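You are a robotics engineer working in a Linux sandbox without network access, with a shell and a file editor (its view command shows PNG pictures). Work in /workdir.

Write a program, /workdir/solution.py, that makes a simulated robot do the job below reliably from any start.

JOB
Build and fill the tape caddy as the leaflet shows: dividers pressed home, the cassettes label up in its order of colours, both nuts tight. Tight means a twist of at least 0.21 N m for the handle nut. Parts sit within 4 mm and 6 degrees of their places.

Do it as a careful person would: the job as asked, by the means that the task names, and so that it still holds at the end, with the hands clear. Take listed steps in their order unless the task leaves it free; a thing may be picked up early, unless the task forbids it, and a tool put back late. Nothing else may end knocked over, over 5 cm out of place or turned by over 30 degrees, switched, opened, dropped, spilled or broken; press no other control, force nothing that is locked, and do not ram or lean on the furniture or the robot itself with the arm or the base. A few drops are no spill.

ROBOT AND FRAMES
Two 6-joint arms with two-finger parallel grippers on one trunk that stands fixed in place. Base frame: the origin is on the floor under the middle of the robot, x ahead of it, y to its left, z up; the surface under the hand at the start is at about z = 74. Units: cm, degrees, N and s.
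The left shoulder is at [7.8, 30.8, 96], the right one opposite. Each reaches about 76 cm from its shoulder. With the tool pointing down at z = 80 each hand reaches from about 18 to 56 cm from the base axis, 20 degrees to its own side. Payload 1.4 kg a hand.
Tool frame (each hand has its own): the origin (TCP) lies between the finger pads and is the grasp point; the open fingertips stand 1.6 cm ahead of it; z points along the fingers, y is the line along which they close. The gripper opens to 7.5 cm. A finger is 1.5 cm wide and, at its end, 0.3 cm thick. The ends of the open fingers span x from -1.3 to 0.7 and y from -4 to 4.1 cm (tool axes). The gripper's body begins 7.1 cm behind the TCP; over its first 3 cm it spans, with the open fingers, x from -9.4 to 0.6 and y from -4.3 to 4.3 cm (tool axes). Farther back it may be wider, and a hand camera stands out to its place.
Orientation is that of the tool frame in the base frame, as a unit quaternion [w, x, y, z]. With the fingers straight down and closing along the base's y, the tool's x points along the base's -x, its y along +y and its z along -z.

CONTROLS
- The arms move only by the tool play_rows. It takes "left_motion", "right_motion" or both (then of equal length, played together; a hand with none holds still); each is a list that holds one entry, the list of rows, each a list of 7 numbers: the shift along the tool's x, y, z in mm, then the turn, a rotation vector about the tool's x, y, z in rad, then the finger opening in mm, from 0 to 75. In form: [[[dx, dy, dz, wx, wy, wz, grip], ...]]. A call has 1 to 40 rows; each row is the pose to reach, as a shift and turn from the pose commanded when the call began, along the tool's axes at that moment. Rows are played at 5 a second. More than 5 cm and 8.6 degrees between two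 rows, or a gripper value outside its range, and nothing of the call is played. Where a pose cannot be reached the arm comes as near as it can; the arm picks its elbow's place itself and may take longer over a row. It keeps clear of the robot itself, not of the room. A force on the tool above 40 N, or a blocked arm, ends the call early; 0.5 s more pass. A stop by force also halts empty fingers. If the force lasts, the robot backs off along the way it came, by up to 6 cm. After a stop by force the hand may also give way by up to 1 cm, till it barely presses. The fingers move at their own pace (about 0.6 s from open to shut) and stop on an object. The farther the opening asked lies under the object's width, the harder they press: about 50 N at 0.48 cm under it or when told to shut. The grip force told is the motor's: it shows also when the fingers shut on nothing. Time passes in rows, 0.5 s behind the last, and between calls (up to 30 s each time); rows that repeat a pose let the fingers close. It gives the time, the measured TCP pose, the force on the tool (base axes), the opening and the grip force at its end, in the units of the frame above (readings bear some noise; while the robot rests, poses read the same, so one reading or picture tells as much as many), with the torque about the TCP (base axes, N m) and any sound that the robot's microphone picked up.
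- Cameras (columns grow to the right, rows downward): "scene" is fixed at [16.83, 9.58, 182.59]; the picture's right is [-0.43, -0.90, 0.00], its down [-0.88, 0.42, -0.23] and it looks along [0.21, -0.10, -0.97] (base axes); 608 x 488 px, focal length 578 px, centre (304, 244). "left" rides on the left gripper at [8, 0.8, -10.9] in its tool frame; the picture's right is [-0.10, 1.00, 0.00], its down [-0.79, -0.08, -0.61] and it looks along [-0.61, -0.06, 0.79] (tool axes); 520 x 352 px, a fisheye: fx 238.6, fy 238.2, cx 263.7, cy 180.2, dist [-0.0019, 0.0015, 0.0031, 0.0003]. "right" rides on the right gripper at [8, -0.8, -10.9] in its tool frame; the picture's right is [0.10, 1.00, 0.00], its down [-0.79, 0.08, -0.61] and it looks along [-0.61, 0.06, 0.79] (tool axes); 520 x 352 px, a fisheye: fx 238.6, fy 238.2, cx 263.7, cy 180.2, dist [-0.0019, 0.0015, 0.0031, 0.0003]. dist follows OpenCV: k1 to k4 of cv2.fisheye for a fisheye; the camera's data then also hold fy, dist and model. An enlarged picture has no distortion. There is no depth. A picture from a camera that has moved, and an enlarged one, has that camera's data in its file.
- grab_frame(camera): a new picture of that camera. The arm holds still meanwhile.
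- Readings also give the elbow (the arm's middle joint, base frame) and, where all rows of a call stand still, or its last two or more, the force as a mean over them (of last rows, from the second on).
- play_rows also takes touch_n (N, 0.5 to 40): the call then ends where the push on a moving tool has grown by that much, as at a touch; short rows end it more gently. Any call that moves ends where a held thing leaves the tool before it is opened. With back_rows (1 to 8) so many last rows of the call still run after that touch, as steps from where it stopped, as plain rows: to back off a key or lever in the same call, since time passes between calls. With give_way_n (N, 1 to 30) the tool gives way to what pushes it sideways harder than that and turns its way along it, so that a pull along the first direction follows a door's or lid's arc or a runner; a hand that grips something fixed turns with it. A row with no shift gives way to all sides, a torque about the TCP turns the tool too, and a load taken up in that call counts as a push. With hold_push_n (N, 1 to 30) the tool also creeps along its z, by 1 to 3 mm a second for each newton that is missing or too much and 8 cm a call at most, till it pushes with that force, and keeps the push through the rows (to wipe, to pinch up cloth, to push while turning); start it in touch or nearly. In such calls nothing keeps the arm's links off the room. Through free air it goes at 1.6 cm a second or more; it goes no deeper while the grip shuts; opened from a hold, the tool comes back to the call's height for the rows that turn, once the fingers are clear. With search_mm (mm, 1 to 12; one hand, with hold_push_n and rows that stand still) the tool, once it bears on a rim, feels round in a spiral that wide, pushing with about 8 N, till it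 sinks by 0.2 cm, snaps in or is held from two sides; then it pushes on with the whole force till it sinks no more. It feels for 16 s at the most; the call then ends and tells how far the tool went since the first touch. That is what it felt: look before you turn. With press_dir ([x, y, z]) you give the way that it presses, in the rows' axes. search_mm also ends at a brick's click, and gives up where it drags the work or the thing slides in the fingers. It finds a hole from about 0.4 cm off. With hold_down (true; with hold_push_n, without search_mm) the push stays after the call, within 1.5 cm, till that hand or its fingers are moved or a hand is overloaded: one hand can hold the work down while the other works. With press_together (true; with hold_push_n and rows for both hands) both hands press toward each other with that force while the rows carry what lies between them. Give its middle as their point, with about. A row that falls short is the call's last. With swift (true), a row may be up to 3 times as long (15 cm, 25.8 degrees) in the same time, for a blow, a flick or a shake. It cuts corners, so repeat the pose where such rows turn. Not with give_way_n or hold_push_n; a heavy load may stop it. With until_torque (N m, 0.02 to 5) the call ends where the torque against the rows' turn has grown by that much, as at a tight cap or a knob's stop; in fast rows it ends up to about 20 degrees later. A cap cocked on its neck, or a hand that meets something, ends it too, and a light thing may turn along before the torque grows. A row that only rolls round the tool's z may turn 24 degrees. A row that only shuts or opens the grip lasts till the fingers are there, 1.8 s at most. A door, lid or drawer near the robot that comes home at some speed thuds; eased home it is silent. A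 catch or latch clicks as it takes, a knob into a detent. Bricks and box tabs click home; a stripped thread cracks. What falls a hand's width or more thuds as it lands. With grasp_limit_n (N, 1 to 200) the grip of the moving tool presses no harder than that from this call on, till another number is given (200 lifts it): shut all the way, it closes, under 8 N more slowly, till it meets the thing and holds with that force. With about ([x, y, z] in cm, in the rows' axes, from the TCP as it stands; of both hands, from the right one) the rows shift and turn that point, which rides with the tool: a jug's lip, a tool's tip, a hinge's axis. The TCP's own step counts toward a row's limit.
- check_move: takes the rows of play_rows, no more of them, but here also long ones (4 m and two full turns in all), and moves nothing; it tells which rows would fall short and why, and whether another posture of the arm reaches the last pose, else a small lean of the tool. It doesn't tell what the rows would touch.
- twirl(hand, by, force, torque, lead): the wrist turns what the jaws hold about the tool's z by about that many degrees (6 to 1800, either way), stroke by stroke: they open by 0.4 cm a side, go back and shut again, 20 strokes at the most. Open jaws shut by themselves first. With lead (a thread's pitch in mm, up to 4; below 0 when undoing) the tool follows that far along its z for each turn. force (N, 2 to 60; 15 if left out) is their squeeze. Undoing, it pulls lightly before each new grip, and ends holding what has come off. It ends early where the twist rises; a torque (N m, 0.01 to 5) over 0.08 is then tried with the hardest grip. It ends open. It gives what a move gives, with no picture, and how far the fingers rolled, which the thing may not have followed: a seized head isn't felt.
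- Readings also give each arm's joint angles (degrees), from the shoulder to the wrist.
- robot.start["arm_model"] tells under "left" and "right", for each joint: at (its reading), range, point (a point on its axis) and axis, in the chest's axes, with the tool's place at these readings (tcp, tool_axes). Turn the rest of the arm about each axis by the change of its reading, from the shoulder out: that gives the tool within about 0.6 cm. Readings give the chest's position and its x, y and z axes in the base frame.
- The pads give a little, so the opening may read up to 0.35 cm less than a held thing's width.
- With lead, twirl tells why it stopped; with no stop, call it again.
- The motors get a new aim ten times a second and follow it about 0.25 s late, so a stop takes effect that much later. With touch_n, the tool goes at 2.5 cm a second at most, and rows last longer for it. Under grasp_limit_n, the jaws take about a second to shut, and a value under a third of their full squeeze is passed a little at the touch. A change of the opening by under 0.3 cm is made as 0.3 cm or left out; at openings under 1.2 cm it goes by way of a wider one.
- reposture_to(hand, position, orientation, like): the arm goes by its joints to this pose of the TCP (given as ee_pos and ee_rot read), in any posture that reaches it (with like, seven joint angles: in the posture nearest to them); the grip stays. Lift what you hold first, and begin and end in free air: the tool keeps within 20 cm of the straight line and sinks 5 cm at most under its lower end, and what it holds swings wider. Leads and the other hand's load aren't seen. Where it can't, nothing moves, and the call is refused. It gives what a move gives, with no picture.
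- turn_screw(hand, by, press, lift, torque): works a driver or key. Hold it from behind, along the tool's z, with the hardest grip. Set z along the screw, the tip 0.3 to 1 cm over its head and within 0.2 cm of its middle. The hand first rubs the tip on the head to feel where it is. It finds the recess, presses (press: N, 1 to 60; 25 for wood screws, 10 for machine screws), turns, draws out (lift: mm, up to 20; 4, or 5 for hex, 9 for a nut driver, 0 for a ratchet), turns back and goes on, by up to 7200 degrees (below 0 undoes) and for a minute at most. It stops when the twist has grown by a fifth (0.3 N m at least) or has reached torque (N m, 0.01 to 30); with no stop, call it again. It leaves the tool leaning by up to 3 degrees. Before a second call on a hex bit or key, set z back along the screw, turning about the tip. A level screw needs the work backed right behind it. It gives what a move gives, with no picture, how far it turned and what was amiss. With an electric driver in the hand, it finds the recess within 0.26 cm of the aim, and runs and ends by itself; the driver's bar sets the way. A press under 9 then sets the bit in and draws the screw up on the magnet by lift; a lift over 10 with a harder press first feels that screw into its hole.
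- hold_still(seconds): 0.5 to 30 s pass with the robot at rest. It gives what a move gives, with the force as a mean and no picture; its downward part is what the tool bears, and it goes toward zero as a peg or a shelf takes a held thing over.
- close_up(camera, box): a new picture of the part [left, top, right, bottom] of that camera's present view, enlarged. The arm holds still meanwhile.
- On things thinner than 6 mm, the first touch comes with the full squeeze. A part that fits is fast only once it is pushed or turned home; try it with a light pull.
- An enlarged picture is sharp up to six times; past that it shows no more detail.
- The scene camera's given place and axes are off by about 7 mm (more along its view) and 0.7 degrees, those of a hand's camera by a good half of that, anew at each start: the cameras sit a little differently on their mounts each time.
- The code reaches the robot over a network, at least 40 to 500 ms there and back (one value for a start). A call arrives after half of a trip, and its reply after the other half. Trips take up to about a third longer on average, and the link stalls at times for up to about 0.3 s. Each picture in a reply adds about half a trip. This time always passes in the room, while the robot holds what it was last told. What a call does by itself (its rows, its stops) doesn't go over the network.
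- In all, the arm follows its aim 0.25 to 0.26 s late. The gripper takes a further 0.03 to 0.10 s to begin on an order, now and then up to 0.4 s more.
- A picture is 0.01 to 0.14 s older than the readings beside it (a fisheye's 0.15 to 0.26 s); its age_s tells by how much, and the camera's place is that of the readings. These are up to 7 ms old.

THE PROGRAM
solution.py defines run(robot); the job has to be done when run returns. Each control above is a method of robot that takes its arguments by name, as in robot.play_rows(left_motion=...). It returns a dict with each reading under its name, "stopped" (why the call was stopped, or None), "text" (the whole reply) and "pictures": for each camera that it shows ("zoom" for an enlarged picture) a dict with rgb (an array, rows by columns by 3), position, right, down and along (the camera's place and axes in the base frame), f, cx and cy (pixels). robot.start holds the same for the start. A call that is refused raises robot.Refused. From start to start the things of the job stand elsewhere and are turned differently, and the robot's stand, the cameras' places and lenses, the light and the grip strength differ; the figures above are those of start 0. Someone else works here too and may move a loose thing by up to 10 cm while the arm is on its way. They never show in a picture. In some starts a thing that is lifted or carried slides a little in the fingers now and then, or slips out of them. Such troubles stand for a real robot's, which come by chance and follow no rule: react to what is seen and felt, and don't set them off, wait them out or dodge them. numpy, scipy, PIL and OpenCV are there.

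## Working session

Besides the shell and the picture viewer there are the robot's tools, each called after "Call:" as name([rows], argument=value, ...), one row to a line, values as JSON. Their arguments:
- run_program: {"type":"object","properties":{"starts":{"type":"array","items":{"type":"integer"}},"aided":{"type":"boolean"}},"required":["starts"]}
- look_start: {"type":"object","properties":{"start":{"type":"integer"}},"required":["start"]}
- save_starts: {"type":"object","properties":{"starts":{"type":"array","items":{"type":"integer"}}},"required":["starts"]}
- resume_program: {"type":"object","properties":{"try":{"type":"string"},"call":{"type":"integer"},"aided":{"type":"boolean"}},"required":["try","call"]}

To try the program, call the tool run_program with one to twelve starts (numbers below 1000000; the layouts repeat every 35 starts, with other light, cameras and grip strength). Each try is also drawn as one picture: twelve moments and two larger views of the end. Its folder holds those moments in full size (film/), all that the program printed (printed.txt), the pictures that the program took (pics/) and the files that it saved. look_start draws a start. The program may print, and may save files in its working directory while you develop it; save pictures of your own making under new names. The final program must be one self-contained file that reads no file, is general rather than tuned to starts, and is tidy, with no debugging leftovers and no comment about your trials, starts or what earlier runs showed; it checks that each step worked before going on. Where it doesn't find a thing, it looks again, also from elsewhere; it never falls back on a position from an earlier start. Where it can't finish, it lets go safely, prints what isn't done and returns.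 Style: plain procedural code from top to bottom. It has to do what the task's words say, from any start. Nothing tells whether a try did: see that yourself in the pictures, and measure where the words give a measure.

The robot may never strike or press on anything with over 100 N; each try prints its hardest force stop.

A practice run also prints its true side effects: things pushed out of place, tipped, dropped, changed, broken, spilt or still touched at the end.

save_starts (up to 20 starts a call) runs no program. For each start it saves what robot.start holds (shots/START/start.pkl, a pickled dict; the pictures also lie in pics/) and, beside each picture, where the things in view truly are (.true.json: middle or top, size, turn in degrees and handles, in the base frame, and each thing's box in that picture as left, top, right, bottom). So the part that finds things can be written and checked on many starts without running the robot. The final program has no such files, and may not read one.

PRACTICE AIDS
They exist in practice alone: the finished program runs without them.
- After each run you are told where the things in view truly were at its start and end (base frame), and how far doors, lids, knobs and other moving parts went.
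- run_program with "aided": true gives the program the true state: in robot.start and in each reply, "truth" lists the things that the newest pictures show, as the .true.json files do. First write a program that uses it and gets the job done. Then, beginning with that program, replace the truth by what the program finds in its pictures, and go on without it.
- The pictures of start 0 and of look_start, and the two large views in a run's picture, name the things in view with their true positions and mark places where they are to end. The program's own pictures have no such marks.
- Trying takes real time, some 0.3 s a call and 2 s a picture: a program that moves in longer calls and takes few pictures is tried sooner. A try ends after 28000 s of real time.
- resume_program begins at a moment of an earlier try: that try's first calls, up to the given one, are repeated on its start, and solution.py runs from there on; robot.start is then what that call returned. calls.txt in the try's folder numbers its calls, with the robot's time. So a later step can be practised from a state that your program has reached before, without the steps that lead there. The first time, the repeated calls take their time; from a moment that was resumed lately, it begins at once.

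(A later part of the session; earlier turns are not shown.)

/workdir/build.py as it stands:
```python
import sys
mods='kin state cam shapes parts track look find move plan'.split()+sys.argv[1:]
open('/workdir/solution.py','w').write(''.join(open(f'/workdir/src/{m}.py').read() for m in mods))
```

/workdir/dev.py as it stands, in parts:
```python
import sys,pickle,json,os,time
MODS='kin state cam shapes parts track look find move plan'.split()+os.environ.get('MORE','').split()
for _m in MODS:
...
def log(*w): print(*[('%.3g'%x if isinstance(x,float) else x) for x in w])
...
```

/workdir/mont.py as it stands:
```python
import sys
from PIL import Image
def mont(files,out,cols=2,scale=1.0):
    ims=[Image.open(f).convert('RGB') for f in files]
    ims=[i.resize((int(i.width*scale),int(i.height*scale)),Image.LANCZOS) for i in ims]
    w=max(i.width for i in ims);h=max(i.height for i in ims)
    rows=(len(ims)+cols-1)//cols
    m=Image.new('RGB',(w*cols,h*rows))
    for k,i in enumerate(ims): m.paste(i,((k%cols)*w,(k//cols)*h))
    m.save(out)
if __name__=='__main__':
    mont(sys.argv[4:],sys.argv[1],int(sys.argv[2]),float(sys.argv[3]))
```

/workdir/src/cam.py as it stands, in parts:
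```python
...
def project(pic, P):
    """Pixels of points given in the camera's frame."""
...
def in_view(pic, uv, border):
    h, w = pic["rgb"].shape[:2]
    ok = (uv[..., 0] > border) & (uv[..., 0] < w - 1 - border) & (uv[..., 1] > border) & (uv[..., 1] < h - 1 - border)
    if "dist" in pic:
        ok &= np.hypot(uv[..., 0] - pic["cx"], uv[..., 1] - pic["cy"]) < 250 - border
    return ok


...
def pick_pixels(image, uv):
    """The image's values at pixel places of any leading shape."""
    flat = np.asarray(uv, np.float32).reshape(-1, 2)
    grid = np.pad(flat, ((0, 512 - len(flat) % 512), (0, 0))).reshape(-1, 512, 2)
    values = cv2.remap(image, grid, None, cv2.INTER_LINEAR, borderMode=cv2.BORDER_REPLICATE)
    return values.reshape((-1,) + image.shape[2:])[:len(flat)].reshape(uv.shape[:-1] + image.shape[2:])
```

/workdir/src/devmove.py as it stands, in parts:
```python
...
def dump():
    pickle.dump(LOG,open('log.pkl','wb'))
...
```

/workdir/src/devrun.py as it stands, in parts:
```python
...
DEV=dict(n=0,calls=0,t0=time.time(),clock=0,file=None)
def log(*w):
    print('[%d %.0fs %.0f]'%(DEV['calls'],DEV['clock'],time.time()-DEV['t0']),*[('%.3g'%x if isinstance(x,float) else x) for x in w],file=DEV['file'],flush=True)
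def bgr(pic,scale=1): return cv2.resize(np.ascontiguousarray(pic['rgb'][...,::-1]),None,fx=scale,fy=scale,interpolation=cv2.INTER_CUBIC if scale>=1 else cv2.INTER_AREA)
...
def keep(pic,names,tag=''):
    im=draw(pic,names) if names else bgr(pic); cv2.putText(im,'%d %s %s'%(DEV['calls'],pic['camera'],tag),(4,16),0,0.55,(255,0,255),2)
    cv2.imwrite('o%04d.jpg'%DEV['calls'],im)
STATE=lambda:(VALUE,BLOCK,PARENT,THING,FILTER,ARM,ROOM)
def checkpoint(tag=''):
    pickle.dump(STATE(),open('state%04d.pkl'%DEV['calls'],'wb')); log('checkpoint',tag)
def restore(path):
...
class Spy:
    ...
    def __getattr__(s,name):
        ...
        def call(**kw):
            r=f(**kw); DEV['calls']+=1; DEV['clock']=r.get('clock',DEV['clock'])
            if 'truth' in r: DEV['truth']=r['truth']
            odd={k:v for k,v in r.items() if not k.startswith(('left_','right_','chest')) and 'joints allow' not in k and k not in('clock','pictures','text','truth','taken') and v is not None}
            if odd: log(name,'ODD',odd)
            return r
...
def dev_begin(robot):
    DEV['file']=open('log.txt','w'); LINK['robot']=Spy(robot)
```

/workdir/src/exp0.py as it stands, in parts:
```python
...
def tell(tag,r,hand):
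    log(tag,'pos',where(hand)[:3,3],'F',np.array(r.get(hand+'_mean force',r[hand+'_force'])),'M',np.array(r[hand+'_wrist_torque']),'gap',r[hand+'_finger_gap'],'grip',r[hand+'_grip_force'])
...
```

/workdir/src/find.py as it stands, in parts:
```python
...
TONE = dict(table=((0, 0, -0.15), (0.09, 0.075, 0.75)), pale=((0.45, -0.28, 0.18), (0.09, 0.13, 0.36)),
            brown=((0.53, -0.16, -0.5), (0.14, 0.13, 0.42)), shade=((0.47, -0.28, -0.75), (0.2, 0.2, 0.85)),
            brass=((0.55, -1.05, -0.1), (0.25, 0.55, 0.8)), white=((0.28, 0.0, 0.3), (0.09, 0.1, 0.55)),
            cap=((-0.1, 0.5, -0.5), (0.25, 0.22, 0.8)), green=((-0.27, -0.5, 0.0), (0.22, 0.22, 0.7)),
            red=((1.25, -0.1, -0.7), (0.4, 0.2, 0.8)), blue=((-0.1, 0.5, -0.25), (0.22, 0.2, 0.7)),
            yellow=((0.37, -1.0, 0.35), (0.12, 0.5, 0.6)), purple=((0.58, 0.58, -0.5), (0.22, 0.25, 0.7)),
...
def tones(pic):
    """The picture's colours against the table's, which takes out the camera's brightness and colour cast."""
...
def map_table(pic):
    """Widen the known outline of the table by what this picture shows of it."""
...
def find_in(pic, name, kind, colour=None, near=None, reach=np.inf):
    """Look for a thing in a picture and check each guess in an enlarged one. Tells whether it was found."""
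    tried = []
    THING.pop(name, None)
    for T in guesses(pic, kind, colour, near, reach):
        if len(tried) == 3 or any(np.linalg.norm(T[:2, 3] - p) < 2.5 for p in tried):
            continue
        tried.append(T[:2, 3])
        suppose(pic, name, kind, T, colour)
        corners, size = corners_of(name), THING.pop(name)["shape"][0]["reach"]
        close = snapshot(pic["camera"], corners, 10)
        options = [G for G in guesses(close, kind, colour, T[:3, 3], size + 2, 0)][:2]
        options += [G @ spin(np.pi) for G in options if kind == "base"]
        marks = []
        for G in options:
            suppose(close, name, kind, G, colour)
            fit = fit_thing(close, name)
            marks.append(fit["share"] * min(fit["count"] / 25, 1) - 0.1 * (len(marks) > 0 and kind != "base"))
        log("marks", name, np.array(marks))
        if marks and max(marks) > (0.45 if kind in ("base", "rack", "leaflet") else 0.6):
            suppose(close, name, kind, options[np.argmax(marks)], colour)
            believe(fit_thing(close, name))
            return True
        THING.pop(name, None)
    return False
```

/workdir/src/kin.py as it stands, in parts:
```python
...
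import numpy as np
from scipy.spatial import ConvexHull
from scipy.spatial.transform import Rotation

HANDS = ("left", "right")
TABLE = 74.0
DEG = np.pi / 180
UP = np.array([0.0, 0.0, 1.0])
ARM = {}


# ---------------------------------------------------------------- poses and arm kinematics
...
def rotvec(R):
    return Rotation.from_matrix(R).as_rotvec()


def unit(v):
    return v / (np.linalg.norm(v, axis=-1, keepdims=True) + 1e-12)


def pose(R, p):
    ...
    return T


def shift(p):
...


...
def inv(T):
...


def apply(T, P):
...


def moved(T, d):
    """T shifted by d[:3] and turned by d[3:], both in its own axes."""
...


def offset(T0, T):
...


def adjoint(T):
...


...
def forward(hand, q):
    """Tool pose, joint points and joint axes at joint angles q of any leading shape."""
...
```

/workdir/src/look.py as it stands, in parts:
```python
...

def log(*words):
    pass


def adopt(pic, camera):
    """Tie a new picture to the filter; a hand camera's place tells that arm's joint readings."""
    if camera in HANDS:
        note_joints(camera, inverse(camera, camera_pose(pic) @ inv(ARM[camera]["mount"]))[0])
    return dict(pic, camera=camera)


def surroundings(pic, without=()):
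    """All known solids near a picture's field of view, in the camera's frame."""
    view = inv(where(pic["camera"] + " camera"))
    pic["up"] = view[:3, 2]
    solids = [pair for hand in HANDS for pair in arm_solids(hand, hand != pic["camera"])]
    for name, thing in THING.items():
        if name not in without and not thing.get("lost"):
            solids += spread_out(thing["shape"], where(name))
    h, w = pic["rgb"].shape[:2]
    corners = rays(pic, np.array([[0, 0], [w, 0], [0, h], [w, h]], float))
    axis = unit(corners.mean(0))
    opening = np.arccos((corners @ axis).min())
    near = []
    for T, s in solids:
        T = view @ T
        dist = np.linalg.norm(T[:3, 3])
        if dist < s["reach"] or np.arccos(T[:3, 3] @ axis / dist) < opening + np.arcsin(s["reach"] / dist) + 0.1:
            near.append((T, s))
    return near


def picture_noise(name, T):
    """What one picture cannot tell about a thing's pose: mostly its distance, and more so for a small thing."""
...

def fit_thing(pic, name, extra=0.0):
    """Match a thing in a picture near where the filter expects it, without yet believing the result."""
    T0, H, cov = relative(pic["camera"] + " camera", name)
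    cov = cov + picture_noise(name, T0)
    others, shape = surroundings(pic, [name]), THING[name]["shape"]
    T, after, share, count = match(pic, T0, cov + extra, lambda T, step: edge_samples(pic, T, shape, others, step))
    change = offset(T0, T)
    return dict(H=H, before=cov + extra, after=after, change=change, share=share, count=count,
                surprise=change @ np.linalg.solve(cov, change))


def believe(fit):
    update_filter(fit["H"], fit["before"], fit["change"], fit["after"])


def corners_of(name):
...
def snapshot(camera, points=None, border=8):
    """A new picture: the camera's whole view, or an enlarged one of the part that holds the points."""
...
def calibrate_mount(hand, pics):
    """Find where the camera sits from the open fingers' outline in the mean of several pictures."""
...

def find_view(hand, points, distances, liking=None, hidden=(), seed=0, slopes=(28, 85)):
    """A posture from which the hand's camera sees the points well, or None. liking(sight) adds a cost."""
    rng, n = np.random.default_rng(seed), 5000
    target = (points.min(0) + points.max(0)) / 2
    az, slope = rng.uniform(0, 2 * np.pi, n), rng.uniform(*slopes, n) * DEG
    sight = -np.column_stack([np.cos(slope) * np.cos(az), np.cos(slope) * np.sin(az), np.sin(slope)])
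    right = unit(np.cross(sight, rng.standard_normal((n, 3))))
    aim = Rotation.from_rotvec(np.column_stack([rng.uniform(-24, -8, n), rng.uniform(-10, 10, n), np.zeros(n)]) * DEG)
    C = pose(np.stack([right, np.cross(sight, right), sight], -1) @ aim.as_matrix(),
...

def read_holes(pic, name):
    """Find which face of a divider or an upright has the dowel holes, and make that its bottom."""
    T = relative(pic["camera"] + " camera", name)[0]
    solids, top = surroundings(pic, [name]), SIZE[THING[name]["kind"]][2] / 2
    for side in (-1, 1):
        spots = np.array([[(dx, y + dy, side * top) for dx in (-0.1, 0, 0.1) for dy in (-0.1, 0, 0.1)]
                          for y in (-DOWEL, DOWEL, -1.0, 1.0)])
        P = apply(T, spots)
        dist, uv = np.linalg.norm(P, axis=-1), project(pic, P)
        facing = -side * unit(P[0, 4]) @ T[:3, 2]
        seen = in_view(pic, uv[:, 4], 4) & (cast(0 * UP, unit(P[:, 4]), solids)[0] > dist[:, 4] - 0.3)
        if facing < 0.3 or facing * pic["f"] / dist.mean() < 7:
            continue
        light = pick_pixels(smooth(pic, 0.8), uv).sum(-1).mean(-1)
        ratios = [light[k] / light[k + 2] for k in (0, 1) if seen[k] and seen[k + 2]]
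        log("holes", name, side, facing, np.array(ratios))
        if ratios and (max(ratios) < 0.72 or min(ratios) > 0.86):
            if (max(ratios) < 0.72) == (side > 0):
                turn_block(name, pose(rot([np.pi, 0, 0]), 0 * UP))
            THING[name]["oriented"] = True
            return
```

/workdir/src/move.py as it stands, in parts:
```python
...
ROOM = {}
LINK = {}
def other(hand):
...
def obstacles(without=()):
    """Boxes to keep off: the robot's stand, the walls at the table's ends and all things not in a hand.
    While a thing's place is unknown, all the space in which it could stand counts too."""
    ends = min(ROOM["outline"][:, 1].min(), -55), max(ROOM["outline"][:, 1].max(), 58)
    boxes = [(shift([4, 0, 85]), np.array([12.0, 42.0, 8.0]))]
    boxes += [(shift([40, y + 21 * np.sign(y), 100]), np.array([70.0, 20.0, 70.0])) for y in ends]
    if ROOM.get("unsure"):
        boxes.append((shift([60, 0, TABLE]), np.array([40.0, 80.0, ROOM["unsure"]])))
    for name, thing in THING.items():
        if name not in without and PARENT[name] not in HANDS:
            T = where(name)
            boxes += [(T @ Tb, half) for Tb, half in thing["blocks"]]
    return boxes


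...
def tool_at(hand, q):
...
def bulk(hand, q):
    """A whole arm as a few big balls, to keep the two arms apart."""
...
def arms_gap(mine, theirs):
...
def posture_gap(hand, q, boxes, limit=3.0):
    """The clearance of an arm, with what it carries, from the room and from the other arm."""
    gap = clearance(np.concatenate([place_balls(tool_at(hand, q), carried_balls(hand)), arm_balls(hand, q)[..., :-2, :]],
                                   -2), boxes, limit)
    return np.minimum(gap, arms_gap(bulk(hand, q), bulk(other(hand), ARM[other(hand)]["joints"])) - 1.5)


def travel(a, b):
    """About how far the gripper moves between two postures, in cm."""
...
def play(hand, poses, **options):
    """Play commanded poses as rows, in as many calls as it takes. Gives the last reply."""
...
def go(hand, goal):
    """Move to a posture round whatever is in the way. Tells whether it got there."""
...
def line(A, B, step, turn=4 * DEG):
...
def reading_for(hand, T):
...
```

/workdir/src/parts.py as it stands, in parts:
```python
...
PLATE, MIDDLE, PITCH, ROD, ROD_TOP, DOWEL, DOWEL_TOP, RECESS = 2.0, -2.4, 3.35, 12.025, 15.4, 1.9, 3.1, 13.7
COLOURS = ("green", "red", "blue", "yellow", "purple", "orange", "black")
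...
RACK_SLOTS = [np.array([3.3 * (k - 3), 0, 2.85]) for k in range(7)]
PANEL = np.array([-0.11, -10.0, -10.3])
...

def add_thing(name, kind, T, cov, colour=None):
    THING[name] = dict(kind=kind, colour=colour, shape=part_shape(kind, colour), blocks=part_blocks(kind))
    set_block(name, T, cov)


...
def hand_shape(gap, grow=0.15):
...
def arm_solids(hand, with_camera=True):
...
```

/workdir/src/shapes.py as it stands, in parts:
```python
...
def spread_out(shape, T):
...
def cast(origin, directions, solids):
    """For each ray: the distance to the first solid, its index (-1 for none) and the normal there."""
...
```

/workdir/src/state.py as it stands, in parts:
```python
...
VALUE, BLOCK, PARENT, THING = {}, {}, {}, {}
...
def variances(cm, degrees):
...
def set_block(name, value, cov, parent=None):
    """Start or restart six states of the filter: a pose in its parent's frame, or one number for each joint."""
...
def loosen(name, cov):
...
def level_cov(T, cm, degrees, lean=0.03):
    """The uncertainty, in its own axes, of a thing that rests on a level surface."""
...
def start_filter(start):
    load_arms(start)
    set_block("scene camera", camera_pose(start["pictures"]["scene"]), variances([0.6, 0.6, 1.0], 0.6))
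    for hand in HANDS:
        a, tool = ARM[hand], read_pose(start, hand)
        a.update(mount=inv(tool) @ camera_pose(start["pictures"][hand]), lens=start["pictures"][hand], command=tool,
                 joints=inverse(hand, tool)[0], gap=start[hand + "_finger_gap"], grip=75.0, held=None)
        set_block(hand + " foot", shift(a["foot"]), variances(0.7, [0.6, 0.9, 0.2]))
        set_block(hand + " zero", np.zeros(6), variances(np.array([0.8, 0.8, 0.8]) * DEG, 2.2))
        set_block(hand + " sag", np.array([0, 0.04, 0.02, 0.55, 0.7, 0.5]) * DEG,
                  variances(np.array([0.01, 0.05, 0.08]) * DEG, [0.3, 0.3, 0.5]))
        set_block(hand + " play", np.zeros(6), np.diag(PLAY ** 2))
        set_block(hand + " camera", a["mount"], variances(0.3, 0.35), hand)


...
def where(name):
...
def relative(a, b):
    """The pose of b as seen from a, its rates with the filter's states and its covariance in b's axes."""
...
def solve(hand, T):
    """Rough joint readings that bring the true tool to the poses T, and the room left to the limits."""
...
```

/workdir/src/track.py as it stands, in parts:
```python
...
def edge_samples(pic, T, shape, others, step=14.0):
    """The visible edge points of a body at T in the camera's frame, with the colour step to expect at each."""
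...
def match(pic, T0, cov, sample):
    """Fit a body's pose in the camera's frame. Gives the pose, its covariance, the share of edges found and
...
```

```bash
cd /workdir; python - <<'E'
p='/workdir/src/look.py'; s=open(p).read()
s=s.replace('''        if name not in without and not thing.get("lost"):
''','''        if name not in without:
''')
a=s.index('def fit_thing'); b=s.index('def believe')
s=s[:a]+'''def riders(name):
    return [n for n in THING if PARENT[n] == name]


def fit_thing(pic, name, extra=None):
    """Match a thing in a picture near where the filter expects it, without yet believing the result.
    With extra uncertainty, what rides on the thing is matched along with it."""
    T0, H, cov = relative(pic["camera"] + " camera", name)
    cov, family = cov + picture_noise(name, T0), [] if extra is None else riders(name)
    before, others = cov if extra is None else cov + extra, surroundings(pic, [name] + family)
    shape = THING[name]["shape"] + [dict(s, T=T) for n in family for T, s in spread_out(THING[n]["shape"], VALUE[n])]
    T, after, share, count = match(pic, T0, before, lambda T, step: edge_samples(pic, T, shape, others, step))
    change = offset(T0, T)
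    return dict(H=H, before=before, after=after, change=change, share=share, count=count, extra=extra,
                surprise=change @ np.linalg.solve(cov, change))


'''+s[b:]
a=s.index('def find_view'); b=s.index('def read_holes')
s=s[:a]+'''def share_seen(hand, C, points, hidden=()):
    """The share of the points that the hand's camera would see from the pose C."""
    mount, held = VALUE[hand + " camera"], ARM[hand]["held"]
    own = spread_out(hand_shape(round(ARM[hand]["grip"] / 10 if held is None else ARM[hand]["gap"], 1)), inv(mount))
    own += spread_out(THING[held]["shape"][:1], inv(mount) @ VALUE[held]) if held else []
    solids = arm_solids(other(hand)) + [pair for name, thing in THING.items() if name not in (*hidden, held)
                                        for pair in spread_out(thing["shape"][:1], where(name))]
    P = apply(inv(C), points)
    seen = in_view(ARM[hand]["lens"], project(ARM[hand]["lens"], P), 12) & (cast(0 * UP, unit(P), own)[1] < 0)
    return np.mean(seen & (cast(C[:3, 3], unit(points - C[:3, 3]), solids)[0] > np.linalg.norm(P, axis=1) - 0.4))


def find_view(hand, points, distances, liking=None, hidden=(), slopes=(28, 85)):
    """A posture from which the hand's camera sees the points well, or None. liking(sight) adds a cost."""
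    rng, n = RANDOM, 5000
    target = (points.min(0) + points.max(0)) / 2
    az, slope = rng.uniform(0, 2 * np.pi, n), rng.uniform(*slopes, n) * DEG
    sight = -np.column_stack([np.cos(slope) * np.cos(az), np.cos(slope) * np.sin(az), np.sin(slope)])
    right = unit(np.cross(sight, rng.standard_normal((n, 3))))
    aim = Rotation.from_rotvec(np.column_stack([rng.uniform(-24, -8, n), rng.uniform(-10, 10, n), np.zeros(n)]) * DEG)
    C = pose(np.stack([right, np.cross(sight, right), sight], -1) @ aim.as_matrix(),
             target - sight * rng.uniform(*distances, (n, 1)))
    q, room = solve(hand, C @ inv(VALUE[hand + " camera"]))
    cost = travel(ARM[hand]["joints"], q) / 60 + (liking(sight) if liking else 0) + 0.1 * np.maximum(12 - room, 0)
    order = np.flatnonzero(room > 4)
    order = order[np.argsort(cost[order])][:400]
    order = order[posture_gap(hand, q[order], obstacles()) > 2.5] if len(order) else order
    best = (np.inf, None)
    for k in order[:50]:
        if cost[k] > best[0]:
            break
        seen = share_seen(hand, C[k], points, hidden)
        if cost[k] + 6 * (1 - seen) < best[0] and seen > 0.3:
            best = (cost[k] + 6 * (1 - seen), q[k])
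    return best[1]


'''+s[b:]
s+='''

def slack(name, cm, degrees):
    """The covariance, in its own axes, with which a thing may have slid in the fingers or on the table."""
    if PARENT[name] not in HANDS:
        return level_cov(where(name), cm, degrees)
    A = adjoint(inv(VALUE[name]))
    return A @ variances([cm, 0.02 * cm, cm], [0.1 * degrees, degrees, 0.1 * degrees]) @ A.T


def track(pic, name):
    """Update a thing from a picture, searching wider if it isn't quite where it was expected.
    Gives True if it was found, False if it is not there and None if the picture can't tell."""
    fit, good = fit_thing(pic, name), 0.68 if name in ("base", "rack") else 0.78
    if fit["count"] < 12:
        return None
    for cm, degrees in ((0.4, 4), (1.3, 12)):
        if (fit["share"] < good or fit["surprise"] > 30 and fit["extra"] is None) and PARENT[name] != "base":
            wider = fit_thing(pic, name, slack(name, cm, degrees))
            margin = -0.02 if fit["surprise"] > 30 and fit["extra"] is None else 0.12
            if wider["share"] > max(fit["share"] + margin, 0.55) and wider["count"] > 0.6 * fit["count"]:
                fit = wider
    log("track", pic["camera"], name, "share", fit["share"], fit["count"], "surprise", fit["surprise"],
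        fit["change"] * [1, 1, 1, 57, 57, 57], "" if fit["extra"] is None else "WIDE")
    if fit["share"] < 0.5:
        return False if fit["count"] > 25 and fit["share"] < 0.4 else None
    if fit["extra"] is not None:
        loosen(name, fit["extra"])
    believe(fit)
    return True


def look(camera, names, points=None, border=10, neighbours=False):
    """Take a picture of the things and update them, and if asked all others in it. Gives track's verdicts."""
    pic = snapshot(camera, np.vstack([corners_of(name) for name in names]) if points is None else points, border)
    verdicts = {name: track(pic, name) for name in names}
    view = inv(where(camera + " camera"))
    for name in [n for n in THING if neighbours and n not in names and n != "leaflet"]:
        P = apply(view, where(name)[:3, 3])
        if P[2] > 3 and np.linalg.norm(P) < 42 and in_view(pic, project(pic, P), 5):
            verdicts[name] = track(pic, name)
    for name in verdicts:
        if verdicts[name] and THING[name]["kind"] in ("divider", "upright") and not THING[name].get("oriented"):
            read_holes(pic, name)
    keep(pic, list(verdicts))
    return verdicts
'''
s=s.replace('''def log(*words):
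    pass
''','''def log(*words):
    pass


def keep(*words):
    pass


def checkpoint(*words):
    pass
''')
open(p,'w').write(s)

p='/workdir/src/kin.py'; s=open(p).read()
s=s.replace("ARM = {}\n","ARM = {}\nRANDOM = np.random.default_rng(0)\n")
s=s.replace("from scipy.spatial import ConvexHull\n","from scipy.optimize import linear_sum_assignment\nfrom scipy.spatial import ConvexHull\n")
open(p,'w').write(s)
p='/workdir/src/state.py'; s=open(p).read()
s=s.replace("grip=75.0, held=None)","grip=75.0, held=None,\n                 claims=[])")
open(p,'w').write(s)
p='/workdir/src/move.py'; s=open(p).read()
s=s.replace('''    return np.minimum(gap, arms_gap(bulk(hand, q), bulk(other(hand), ARM[other(hand)]["joints"])) - 1.5)
''','''    theirs = bulk(other(hand), np.array([ARM[other(hand)]["joints"], *ARM[other(hand)]["claims"]])).reshape(-1, 4)
    return np.minimum(gap, arms_gap(bulk(hand, q), theirs) - 1.5)
''')
s=s.replace('''    if ROOM.get("unsure"):
        boxes.append((shift([60, 0, TABLE]), np.array([40.0, 80.0, ROOM["unsure"]])))
''','''    if ROOM.get("unsure"):
        boxes.append((shift([60, 0, TABLE]), np.array([40.0, 80.0, 11.0])))
    if "leaflet" not in THING:
        boxes.append((shift([80, 0, TABLE]), np.array([20.0, 50.0, 28.0])))
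''')
s+='''

PARK = np.radians([-35, -16, 114, 74, 90, 0])


def park(hand):
    return travel(ARM[hand]["joints"], PARK) < 2 or go(hand, PARK)


def reach(hand, goal, also=()):
    """Go to a posture. The other arm first makes way if it is near that one or those that are to follow."""
    theirs = bulk(other(hand), ARM[other(hand)]["joints"])
    if arms_gap(bulk(hand, np.array([goal, *also])), theirs).min() < 3.5:
        park(other(hand))
    return go(hand, goal) or park(other(hand)) and go(hand, goal)


def nudge(hand, T, step=0.6, gain=1.0):
    """Move the true tool straight to T, keeping the lead that the command has over the arm."""
    goal = moved(ARM[hand]["command"], gain * offset(where(hand), T))
    return play(hand, line(ARM[hand]["command"], goal, step) + [goal])


def lag(hand):
    """How far the tool stands above its command; it grows with what the tool presses on."""
    return forward(hand, ARM[hand]["joints"])[0][2, 3] - ARM[hand]["command"][2, 3]


def rise(hand, height):
    """Lift the tool straight up, as far as the arm allows."""
    T = where(hand)
    heights = np.linspace(0, height, 12)
    room = solve(hand, shift(np.outer(heights, UP)) @ T)[1]
    top = heights[max(np.argmax(np.r_[room[1:], -1] < 0.5), 1)]
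    start = ARM[hand]["command"]
    low, high = (reading_for(hand, shift(h * UP) @ T) for h in (min(top, 1.0), top))
    return play(hand, line(start, low, 0.5) + line(low, high, 1.2) + [high])
'''
open(p,'w').write(s)
E
cat > src/survey.py <<'E'


# ---------------------------------------------------------------- the survey

DIVIDERS = ["divider %d" % k for k in range(1, 7)]
UPRIGHTS, NUTS = ["upright 1", "upright 2"], ["nut 1", "nut 2"]
LOOSE = ["leaflet", "base", "rack", "handle", "bottle"] + UPRIGHTS + DIVIDERS + NUTS


def find_missing(camera, names):
    """Look for those of the things whose place is unknown. Tells whether all are known now."""
    if any(name not in THING for name in names):
        pic, failed = snapshot(camera), set()
        map_table(pic)
        for name in names:
            kind = "cassette" if name in COLOURS else name.split()[0]
            if name not in THING and name.split()[0] not in failed:
                if not find_in(pic, name, kind, name if name in COLOURS else None):
                    failed.add(name.split()[0])
        keep(pic, list(THING))
    return all(name in THING for name in names)


def step_aside(hand):
    """Swing an arm to where it hides least of the table from the scene camera."""
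    x, y = np.meshgrid(np.arange(27, 70, 3.0), np.arange(-50, 52, 3.0))
    P = np.column_stack([x.ravel(), y.ravel(), np.full(x.size, TABLE + 1)])
    eye, now = where("scene camera")[:3, 3], ARM[hand]["joints"]
    q = np.radians(RANDOM.uniform([-125, -35, 85, 60, 90, 0], [-20, 15, 130, 80, 90, 0], (60, 6)))
    q = q[(posture_gap(hand, q, obstacles()) > 2.5) & (tool_at(hand, q)[:, 2, 2] < -0.8)]
    cost = travel(now, q) / 3000
    for k, posture in enumerate(q):
        ARM[hand]["joints"] = posture
        cost[k] += np.mean(cast(eye, unit(P - eye), arm_solids(hand))[1] >= 0)
    ARM[hand]["joints"] = now
    return any(go(hand, posture) for posture in q[np.argsort(cost)[:3]])


def nearer_hand(point):
    return HANDS[int(point[1] < 0)]


def view_from_above(hand, point, distances):
    patch = point + np.array([(x, y, 0) for x in (-7, 0, 7) for y in (-7, 0, 7)])
    q = find_view(hand, patch, distances, hidden=list(THING), slopes=(40, 88))
    return q is not None and reach(hand, q)


def search(names, near=None):
    """Look for things with every camera, from more and more places. Tells whether all were found."""
    before, ROOM["unsure"] = ROOM.get("unsure"), True
    spots = [np.array([x, y, TABLE]) for x in (58, 36) for y in (0, 25, -25, 45, -45)]
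    spots = [near] * 2 + sorted(spots, key=lambda p: np.linalg.norm(p - near)) if near is not None else spots
    found = find_missing("scene", names)
    for k, spot in enumerate(spots + spots[::-1]):
        hand = nearer_hand(spot) if k % 2 == 0 or abs(spot[1]) > 15 else other(nearer_hand(spot))
        if not found and ARM[hand]["held"] is None and view_from_above(hand, spot, (26, 36)):
            found = find_missing(hand, names)
        if not found and k in (2, len(spots)):
            for hand in HANDS:
                step_aside(hand)
            found = find_missing("scene", names)
    ROOM["unsure"] = before
    return found


def calibrate(hand):
    """Learn an arm's true geometry by looking at the base from several sides."""
    pics, sights, good = [], [], 0

    def liking(sight):
        return sum(3 * np.exp(-np.sum((sight - earlier) ** 2, 1) / 0.3) for earlier in sights) + 0 * sight[:, 0]

    for k in range(9):
        q = find_view(hand, corners_of("base"), (32, 42) if good < 2 else (24, 36), liking, ["base"])
        if good < 5 and q is not None and reach(hand, q):
            sights.append(unit(where("base")[:3, 3] - where(hand + " camera")[:3, 3]))
            pics.append(snapshot(hand))
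            fit = fit_thing(pics[-1], "base")
            if fit["share"] < 0.6:
                fit = max(fit, *[fit_thing(pics[-1], "base", variances(cm, 2 * cm)) for cm in (1.0, 2.5)], key=lambda f: f["share"])
            log("calibrate", hand, fit["share"], fit["count"], fit["surprise"], fit["change"] * [1, 1, 1, 57, 57, 57])
            if fit["share"] > 0.5:
                believe(fit)
                good += 1
            keep(pics[-1], ["base"])
        if good == 3 and q is not None:
            find_missing(hand, LOOSE)
        if good == 5:
            break
    return bool(pics) and calibrate_mount(hand, pics) and good >= 3


def read_colours(pic, spots, hidden):
    """The colours at seven groups of points, each colour once, or None if the picture leaves doubt."""
    P = apply(inv(where(pic["camera"] + " camera")), spots)
    uv, dist = project(pic, P), np.linalg.norm(P, axis=-1)
    depth = cast(0 * UP, unit(P).reshape(-1, 3), surroundings(pic, [hidden]))[0].reshape(dist.shape)
    seen, tone = in_view(pic, uv, 3) & (depth > dist - 0.5), pick_pixels(tones(pic), uv)
    if seen.sum(1).min() < 3:
        return None
    distance = np.array([[np.median(np.linalg.norm((t[s] - TONE[c][0]) / TONE[c][1] * [1, 1, 0.5], axis=1))
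                          for c in COLOURS] for t, s in zip(tone, seen)])
    order = linear_sum_assignment(distance)[1]
    log("colours", hidden, [COLOURS[k] for k in order], distance[range(7), order], np.sort(distance)[:, 1])
    return [COLOURS[k] for k in order] if (distance.argmin(1) == order).all() and distance[range(7), order].max() < 2.5 else None


def colours_on(name, spots):
    """Read a row of colours on a thing, with the scene camera or else from nearer."""
    for camera in ("scene", "left", "right", "left", "right", "left"):
        flat = apply(where(name), spots.reshape(-1, 3))
        if camera in HANDS:
            q = find_view(camera, flat[::5], (22, 42), hidden=[name], slopes=(20, 60) if name == "leaflet" else (55, 88))
            if q is None or not reach(camera, q):
                continue
        pic = snapshot(camera, flat, 25)
        found = track(pic, name) and read_colours(pic, apply(where(name), spots), name)
        keep(pic, [name])
        if found:
            return found
    return None


def survey():
    """Find all things, calibrate both arms and read the colours. Gives the leaflet's order, or None."""
    ROOM.update(lens=LINK["robot"].start["pictures"]["scene"], unsure=True)
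    map_table(adopt(ROOM["lens"], "scene"))
    for hand in HANDS:
        step_aside(hand)
    find_missing("scene", LOOSE)
    if not search(["leaflet", "base"]):
        return None
    for hand in HANDS:
        if not calibrate(hand) and not calibrate(hand):
            return None
    search(LOOSE)
    patch = np.array([(x, side * y, 0) for x in (-0.3, 0, 0.3) for y in (3.8, 4.3, 4.8) for side in (-1, 1)])
    drawn = np.array([[MIDDLE + PITCH * (k - 3), 0, 0] + patch for k in range(7)])
    order = colours_on("leaflet", PANEL + 0.518 * drawn[..., [2, 0, 1]] * [1, -1, 1])
    racked = "rack" in THING and colours_on("rack", np.array([slot + 3.45 * UP + patch for slot in RACK_SLOTS]))
    for colour, slot in zip(racked or (), RACK_SLOTS):
        add_thing(colour, "cassette", shift(slot), None, colour)
        set_block(colour, shift(slot), variances([0.1, 0.15, 0.03], [0.1, 1.0, 0.7]), "rack")
        THING["rack"]["shape"] = THING["rack"]["shape"][:1]
    ROOM["unsure"] = False
    return order if racked else None
E
sed -i 's/add_thing(colour, "cassette", shift(slot), None, colour)/add_thing(colour, "cassette", shift(slot), variances([0.1, 0.15, 0.03], [0.1, 1.0, 0.7]), colour, "rack")/; /set_block(colour, shift(slot)/d' src/survey.py
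python - <<'E'
p='/workdir/src/parts.py'; s=open(p).read()
s=s.replace("def add_thing(name, kind, T, cov, colour=None):","def add_thing(name, kind, T, cov, colour=None, parent=None):").replace("    set_block(name, T, cov)\n","    set_block(name, T, cov, parent)\n")
open(p,'w').write(s)
p='/workdir/src/find.py'; s=open(p).read()
s=s.replace('''            believe(fit_thing(close, name))
''','''            believe(fit_thing(close, name))
            if kind in ("divider", "upright"):
                read_holes(close, name)
''')
open(p,'w').write(s)
p='/workdir/src/devrun.py'; s=open(p).read()
s=s.replace("and 'joints allow' not in k","and 'joints allow' not in k and 'cx and cy' not in k and not k.startswith('stopped in')")
s=s.replace("pickle.dump(STATE(),open('state%04d.pkl'%DEV['calls'],'wb'))","pickle.dump(STATE(),open('state%04d.pkl'%DEV['calls'],'wb'))")
s=s.replace("cv2.imwrite('o%04d.jpg'%DEV['calls'],im)","cv2.imwrite('o%04d.jpg'%DEV['calls'],im,[1,80])")
s=s.replace("time.time()-DEV['t0'])","time.process_time())")
open(p,'w').write(s)
E
cat > src/exp5.py <<'E'
def run(robot):
    dev_begin(robot); start_filter(robot.start)
    log('ORDER',survey(),'missing',[n for n in LOOSE if n not in THING])
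    for n in THING: log(n,where(n)[:3,3],np.degrees(rotvec(where(n)[:3,:3])),THING[n].get('oriented'))
    checkpoint()
E
sed -i "s/move plan'/move plan goal survey'/" build.py; sed -i "s/find move plan'/find move plan goal survey'/" dev.py; python build.py devrun exp5; python -c "import solution"
```

```text
(no output)
```

Call:
run_program(starts=[0,3], aided=true)

```text
start 0: the program ran to its end; ended at 64 s after 37 calls; force stops 0; side effects: none; picture: runs/014_start0/film.png
truly, at the start (base frame, cm): caddy base middle [45.0, -1.0, 81.7], turned -90.0 degrees; caddy upright middle [44.5, -25.1, 79.2], turned -116.0 degrees; caddy upright middle [44.5, -33.1, 79.2], turned -112.0 degrees; caddy handle middle [32.9, -5.9, 74.8], turned 80.0 degrees; head cleaner bottle middle [31.7, -24.2, 77.7], turned -170.0 degrees; green cassette middle [36.6, 28.6, 78.0], turned -83.0 degrees; red cassette middle [35.3, 38.4, 78.0], turned -83.0 degrees; blue cassette middle [37.4, 22.0, 78.0], turned -83.0 degrees; yellow cassette middle [36.1, 31.8, 78.0], turned -83.0 degrees; purple cassette middle [34.9, 41.6, 78.0], turned -83.0 degrees; orange cassette middle [37.0, 25.3, 78.0], turned -83.0 degrees; black cassette middle [35.7, 35.1, 78.0], turned -83.0 degrees; tape divider middle [38.0, -24.4, 74.7], turned 0.0 degrees; tape divider middle [54.5, -38.0, 74.7], turned 166.0 degrees; tape divider middle [31.2, -31.5, 74.7], turned -102.0 degrees; tape divider middle [57.1, 4.8, 74.7], turned 44.0 degrees
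truly, at the end (base frame, cm): caddy base middle [45.0, -1.0, 81.7], turned -90.0 degrees; caddy upright middle [44.5, -25.1, 79.2], turned -116.0 degrees; caddy upright middle [44.5, -33.1, 79.2], turned -112.0 degrees; caddy handle middle [32.9, -5.9, 74.8], turned 80.0 degrees; head cleaner bottle middle [31.7, -24.2, 77.7], turned -170.0 degrees; green cassette middle [36.6, 28.6, 78.0], turned -83.0 degrees; red cassette middle [35.3, 38.4, 78.0], turned -83.0 degrees; blue cassette middle [37.4, 22.0, 78.0], turned -83.0 degrees; yellow cassette middle [36.1, 31.8, 78.0], turned -83.0 degrees; purple cassette middle [34.9, 41.6, 78.0], turned -83.0 degrees; orange cassette middle [37.0, 25.3, 78.0], turned -83.0 degrees; black cassette middle [35.7, 35.1, 78.0], turned -83.0 degrees; tape divider middle [38.0, -24.4, 74.7], turned 0.0 degrees; tape divider middle [54.5, -38.0, 74.7], turned 166.0 degrees; tape divider middle [31.2, -31.5, 74.7], turned -102.0 degrees; tape divider middle [57.1, 4.8, 74.7], turned 44.0 degrees

start 3: the program ran to its end; ended at 118 s after 64 calls; force stops 0; side effects: none; picture: runs/014_start3/film.png
truly, at the start (base frame, cm): caddy base middle [50.0, -1.0, 81.7], turned -90.0 degrees; caddy upright middle [40.1, -27.3, 79.2], turned 140.0 degrees; caddy upright middle [43.6, -52.3, 79.2], turned -58.0 degrees; caddy handle middle [35.1, 0.1, 74.8], turned 71.0 degrees; head cleaner bottle middle [46.2, -30.3, 77.7], turned 162.0 degrees; green cassette middle [40.5, 28.1, 78.0], turned -113.0 degrees; red cassette middle [44.4, 37.2, 78.0], turned -113.0 degrees; blue cassette middle [37.9, 22.1, 78.0], turned -113.0 degrees; yellow cassette middle [41.8, 31.2, 78.0], turned -113.0 degrees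; purple cassette middle [45.7, 40.3, 78.0], turned -113.0 degrees; orange cassette middle [39.2, 25.1, 78.0], turned -113.0 degrees; black cassette middle [43.1, 34.2, 78.0], turned -113.0 degrees; tape divider middle [35.8, -19.0, 74.7], turned 74.0 degrees; tape divider middle [56.4, -27.3, 74.7], turned -132.0 degrees; tape divider middle [44.1, -38.0, 74.7], turned -79.0 degrees; tape divider middle [65.1, -25.4, 74.7], turned -16.0 degrees
truly, at the end (base frame, cm): caddy base middle [50.0, -1.0, 81.7], turned -90.0 degrees; caddy upright middle [40.1, -27.3, 79.2], turned 140.0 degrees; caddy upright middle [43.6, -52.3, 79.2], turned -58.0 degrees; caddy handle middle [35.1, 0.1, 74.8], turned 71.0 degrees; head cleaner bottle middle [46.2, -30.3, 77.7], turned 162.0 degrees; green cassette middle [40.5, 28.1, 78.0], turned -113.0 degrees; red cassette middle [44.4, 37.2, 78.0], turned -113.0 degrees; blue cassette middle [37.9, 22.1, 78.0], turned -113.0 degrees; yellow cassette middle [41.8, 31.2, 78.0], turned -113.0 degrees; purple cassette middle [45.7, 40.3, 78.0], turned -113.0 degrees; orange cassette middle [39.2, 25.1, 78.0], turned -113.0 degrees; black cassette middle [43.1, 34.2, 78.0], turned -113.0 degrees; tape divider middle [35.8, -19.0, 74.7], turned 74.0 degrees; tape divider middle [56.4, -27.3, 74.7], turned -132.0 degrees; tape divider middle [44.1, -38.0, 74.7], turned -79.0 degrees; tape divider middle [65.1, -25.4, 74.7], turned -16.0 degrees
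```

```bash
cd /workdir; cat runs/014_start3/log.txt | grep -v guesses | cut -c1-200; grep ORDER runs/014_start0/log.txt
```

```text
[4 8s 1] marks leaflet [0.52]
[5 8s 1] marks base [0.88 0.45]
[6 8s 2] marks rack [0.9]
[7 8s 2] marks bottle [0.82 0.31]
[8 8s 3] marks upright 1 [0.99 0.12]
[8 8s 3] holes upright 1 1 0.805 [1.06 1.08]
[9 8s 3] marks upright 2 [1.   0.24]
[9 8s 3] holes upright 2 1 0.786 [0.95 1.01]
[10 8s 4] marks divider 1 [0.99 0.11]
[10 8s 4] holes divider 1 -1 0.526 [1.   1.07]
[11 8s 4] marks divider 2 [0.98 0.23]
[11 8s 4] holes divider 2 1 0.53 [0.81 0.7 ]
[12 8s 5] marks divider 3 [0.99 0.2 ]
[12 8s 5] holes divider 3 1 0.588 [0.98 1.  ]
[13 8s 5] marks divider 4 [0.96 0.21]
[14 8s 6] marks divider 5 [0.98 0.13]
[15 8s 6] marks divider 6 []
[16 8s 6] marks divider 6 [0.33 0.45]
[17 8s 7] marks nut 1 [0.95]
[18 8s 7] marks nut 2 [1.]
[20 23s 7] calibrate left 0.822 298 0.881 [-1.23 -0.23 -0.61  0.16  0.52 -0.38]
[22 29s 7] calibrate left 0.814 264 2.26 [ 0.43 -0.77  0.1  -0.22  0.1  -0.29]
[24 36s 7] calibrate left 0.829 304 0.772 [ 0.04  0.05 -0.    0.36  0.11 -0.08]
[26 36s 8] marks handle [1.   0.28]
[27 36s 8] marks divider 6 [0.]
[30 46s 9] calibrate left 0.928 265 0.378 [ 0.06  0.04  0.05 -0.08 -0.04 -0.06]
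[33 55s 9] calibrate left 0.803 304 2.13 [-0.01  0.06  0.12 -0.01 -0.09 -0.02]
[33 55s 9] mount left 0.983 [ 0.33 -0.04 13.95] [ 0.21 -0.02 13.86]
[35 61s 9] calibrate right 0.848 309 0.391 [ 0.09 -0.76 -0.67 -1.32 -0.46  0.22]
[37 66s 9] calibrate right 0.784 269 1.78 [-0.34  0.48  0.29  0.37  0.15  0.11]
[40 76s 9] calibrate right 0.89 245 1.18 [-0.02  0.02 -0.01  0.04 -0.2   0.01]
[42 76s 10] marks divider 6 [ 0.  -0.1]
[44 83s 10] calibrate right 0.793 295 0.783 [ 0.02 -0.01 -0.16 -0.09 -0.05 -0.04]
[46 88s 10] calibrate right 0.811 254 1.12 [-0.02 -0.12  0.03 -0.08 -0.02  0.08]
[46 88s 10] mount right 1 [-0.31 -0.15 12.8 ] [-0.3  -0.36 13.17]
[50 92s 11] marks divider 6 [0.]
[51 92s 11] marks divider 6 [0.]
[54 98s 12] marks divider 6 [0.]
[61 115s 13] marks divider 6 [0.]
[62 115s 13] marks divider 6 [0.91 0.09]
[62 115s 13] holes divider 6 1 0.45 [0.6]
[63 115s 13] track scene leaflet share 0.717 173 surprise 1.38 [-0.06 -0.06  0.01  0.04  0.09  0.  ] 
[63 115s 13] colours leaflet ['green', 'red', 'blue', 'yellow', 'purple', 'orange', 'black'] [0.46 0.45 0.53 1.12 0.34 1.14 0.34] [4.08 3.77 2.69 2.11 3.26 2.64 2.37]
[64 115s 13] track scene rack share 0.889 742 surprise 1.12 [ 0.01 -0.   -0.02  0.09  0.03 -0.01] 
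[64 115s 13] colours rack ['blue', 'orange', 'green', 'yellow', 'black', 'red', 'purple'] [0.23 0.2  0.23 0.37 0.23 0.38 0.48] [3.3  3.13 4.48 2.21 2.24 4.05 3.58]
[64 115s 13] ORDER ['green', 'red', 'blue', 'yellow', 'purple', 'orange', 'black'] missing []
[64 115s 13] leaflet [80.72 -1.08 87.34] [ 1.33 29.61 -6.07] None
[64 115s 13] base [50.43 -1.48 74.  ] [ -0.01  -0.   -90.21] None
[64 115s 13] rack [42.33 30.75 75.2 ] [ 0.01  0.01 66.73] None
[64 115s 13] bottle [ 46.56 -30.72  77.7 ] [ -0.     0.   108.54] None
[64 115s 13] upright 1 [ 43.89 -52.81  79.25] [  0.    -0.   -58.95] True
[64 115s 13] upright 2 [ 40.51 -27.7   79.25] [  0.    -0.   -40.52] True
[64 115s 13] divider 1 [ 53.81 -41.35  74.7 ] [-118.94   16.29  118.93] True
[64 115s 13] divider 2 [ 65.48 -25.93  74.7 ] [-118.8    16.52  118.8 ] None
[64 115s 13] divider 3 [ 56.71 -27.77  74.7 ] [ 98.89  43.98 -98.88] True
[64 115s 13] divider 4 [ 44.43 -38.48  74.7 ] [ 60.75  74.33 -60.75] None
[64 115s 13] divider 5 [ 57.77 -20.64  74.7 ] [-73.03  66.78  73.03] None
[64 115s 13] nut 1 [67.58  2.7  74.55] [  -0.      0.   -154.91] None
[64 115s 13] nut 2 [65.43  8.88 74.55] [ -0.     0.   -48.82] None
[64 115s 13] handle [35.48 -0.21 74.8 ] [   0.     -0.   -108.89] None
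[64 115s 13] divider 6 [ 36.16 -19.44  74.7 ] [-57.34  76.12  57.34] True
[64 115s 13] blue [38.42 21.66 78.05] [ 0.01  0.01 66.73] None
[64 115s 13] orange [39.72 24.69 78.05] [ 0.01  0.01 66.73] None
[64 115s 13] green [41.03 27.72 78.05] [ 0.01  0.01 66.73] None
[64 115s 13] yellow [42.33 30.75 78.05] [ 0.01  0.01 66.73] None
[64 115s 13] black [43.63 33.79 78.05] [ 0.01  0.01 66.73] None
[64 115s 13] red [44.94 36.82 78.05] [ 0.01  0.01 66.73] None
[64 115s 13] purple [46.24 39.85 78.05] [ 0.01  0.01 66.73] None
[64 115s 13] checkpoint 
[37 62s 9] ORDER ['green', 'red', 'blue', 'yellow', 'purple', 'orange', 'black'] missing []
```

```bash
cd /workdir; grep -E 'guesses divider' runs/014_start3/log.txt | tail -14 | cut -c1-220; ls runs/014_start3/o*; cd runs/014_start3; python ../../mont.py ../../v/a.jpg 3 1.0 o0018.jpg o0027.jpg o0042.jpg o0051.jpg o0054.jpg o0063.jpg
```

```text
[26 36s 8] guesses divider [(8.7, 0.5, [81.3, -9.1, 74.7]), (8.7, 0.5, [81.4, -9.1, 74.7]), (8.7, 0.5, [81.4, -9.1, 74.7]), (8.7, 0.5, [81.4, -8.4, 74.7])]
[27 36s 8] guesses divider [(8.4, 0.5, [81.4, -9.3, 74.7])]
[41 76s 10] guesses divider [(8.8, 0.38, [76.6, -8.5, 74.7]), (8.7, 0.37, [76.3, -9.7, 74.7]), (8.4, 0.36, [76.5, -6.9, 74.7]), (8.1, 0.34, [76.7, -6.1, 74.7])]
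[42 76s 10] guesses divider [(9.8, 0.42, [76.6, -10.3, 74.7]), (6.6, 0.35, [74.6, -10.5, 75.9])]
[47 88s 10] guesses divider []
[49 92s 11] guesses divider [(10.0, 0.53, [79.6, -11.4, 74.7]), (9.9, 0.53, [79.7, -11.4, 74.7]), (9.9, 0.53, [79.9, -10.1, 74.7]), (9.3, 0.49, [80.0, -7.8, 74.7])]
[50 92s 11] guesses divider [(5.6, 0.3, [79.0, -12.1, 74.7])]
[51 92s 11] guesses divider [(6.7, 0.37, [79.0, -12.1, 74.7])]
[53 98s 12] guesses divider [(8.9, 0.47, [78.7, -12.8, 74.7]), (8.8, 0.48, [78.5, -14.5, 74.7]), (8.8, 0.48, [78.5, -14.5, 74.7]), (8.3, 0.45, [78.9, -10.5, 74.7])]
[54 98s 12] guesses divider [(6.5, 0.34, [78.0, -15.5, 74.7])]
[56 101s 12] guesses divider []
[60 115s 13] guesses divider [(10.0, 0.45, [77.3, -8.7, 74.7]), (9.7, 0.44, [77.6, -6.2, 74.7]), (9.7, 0.44, [77.5, -6.2, 74.7]), (7.6, 0.32, [37.1, -18.3, 74.7])]
[61 115s 13] guesses divider [(7.2, 0.32, [77.6, -5.0, 74.7])]
[62 115s 13] guesses divider [(12.9, 0.54, [36.1, -19.3, 74.7]), (8.4, 0.41, [35.8, -19.1, 75.9]), (7.7, 0.43, [34.6, -20.4, 77.0])]
runs/014_start3/o0018.jpg
runs/014_start3/o0020.jpg
runs/014_start3/o0022.jpg
runs/014_start3/o0024.jpg
runs/014_start3/o0027.jpg
runs/014_start3/o0030.jpg
runs/014_start3/o0033.jpg
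runs/014_start3/o0035.jpg
runs/014_start3/o0037.jpg
runs/014_start3/o0040.jpg
runs/014_start3/o0042.jpg
runs/014_start3/o0044.jpg
runs/014_start3/o0046.jpg
runs/014_start3/o0047.jpg
runs/014_start3/o0051.jpg
runs/014_start3/o0054.jpg
runs/014_start3/o0056.jpg
runs/014_start3/o0062.jpg
runs/014_start3/o0063.jpg
runs/014_start3/o0064.jpg
```

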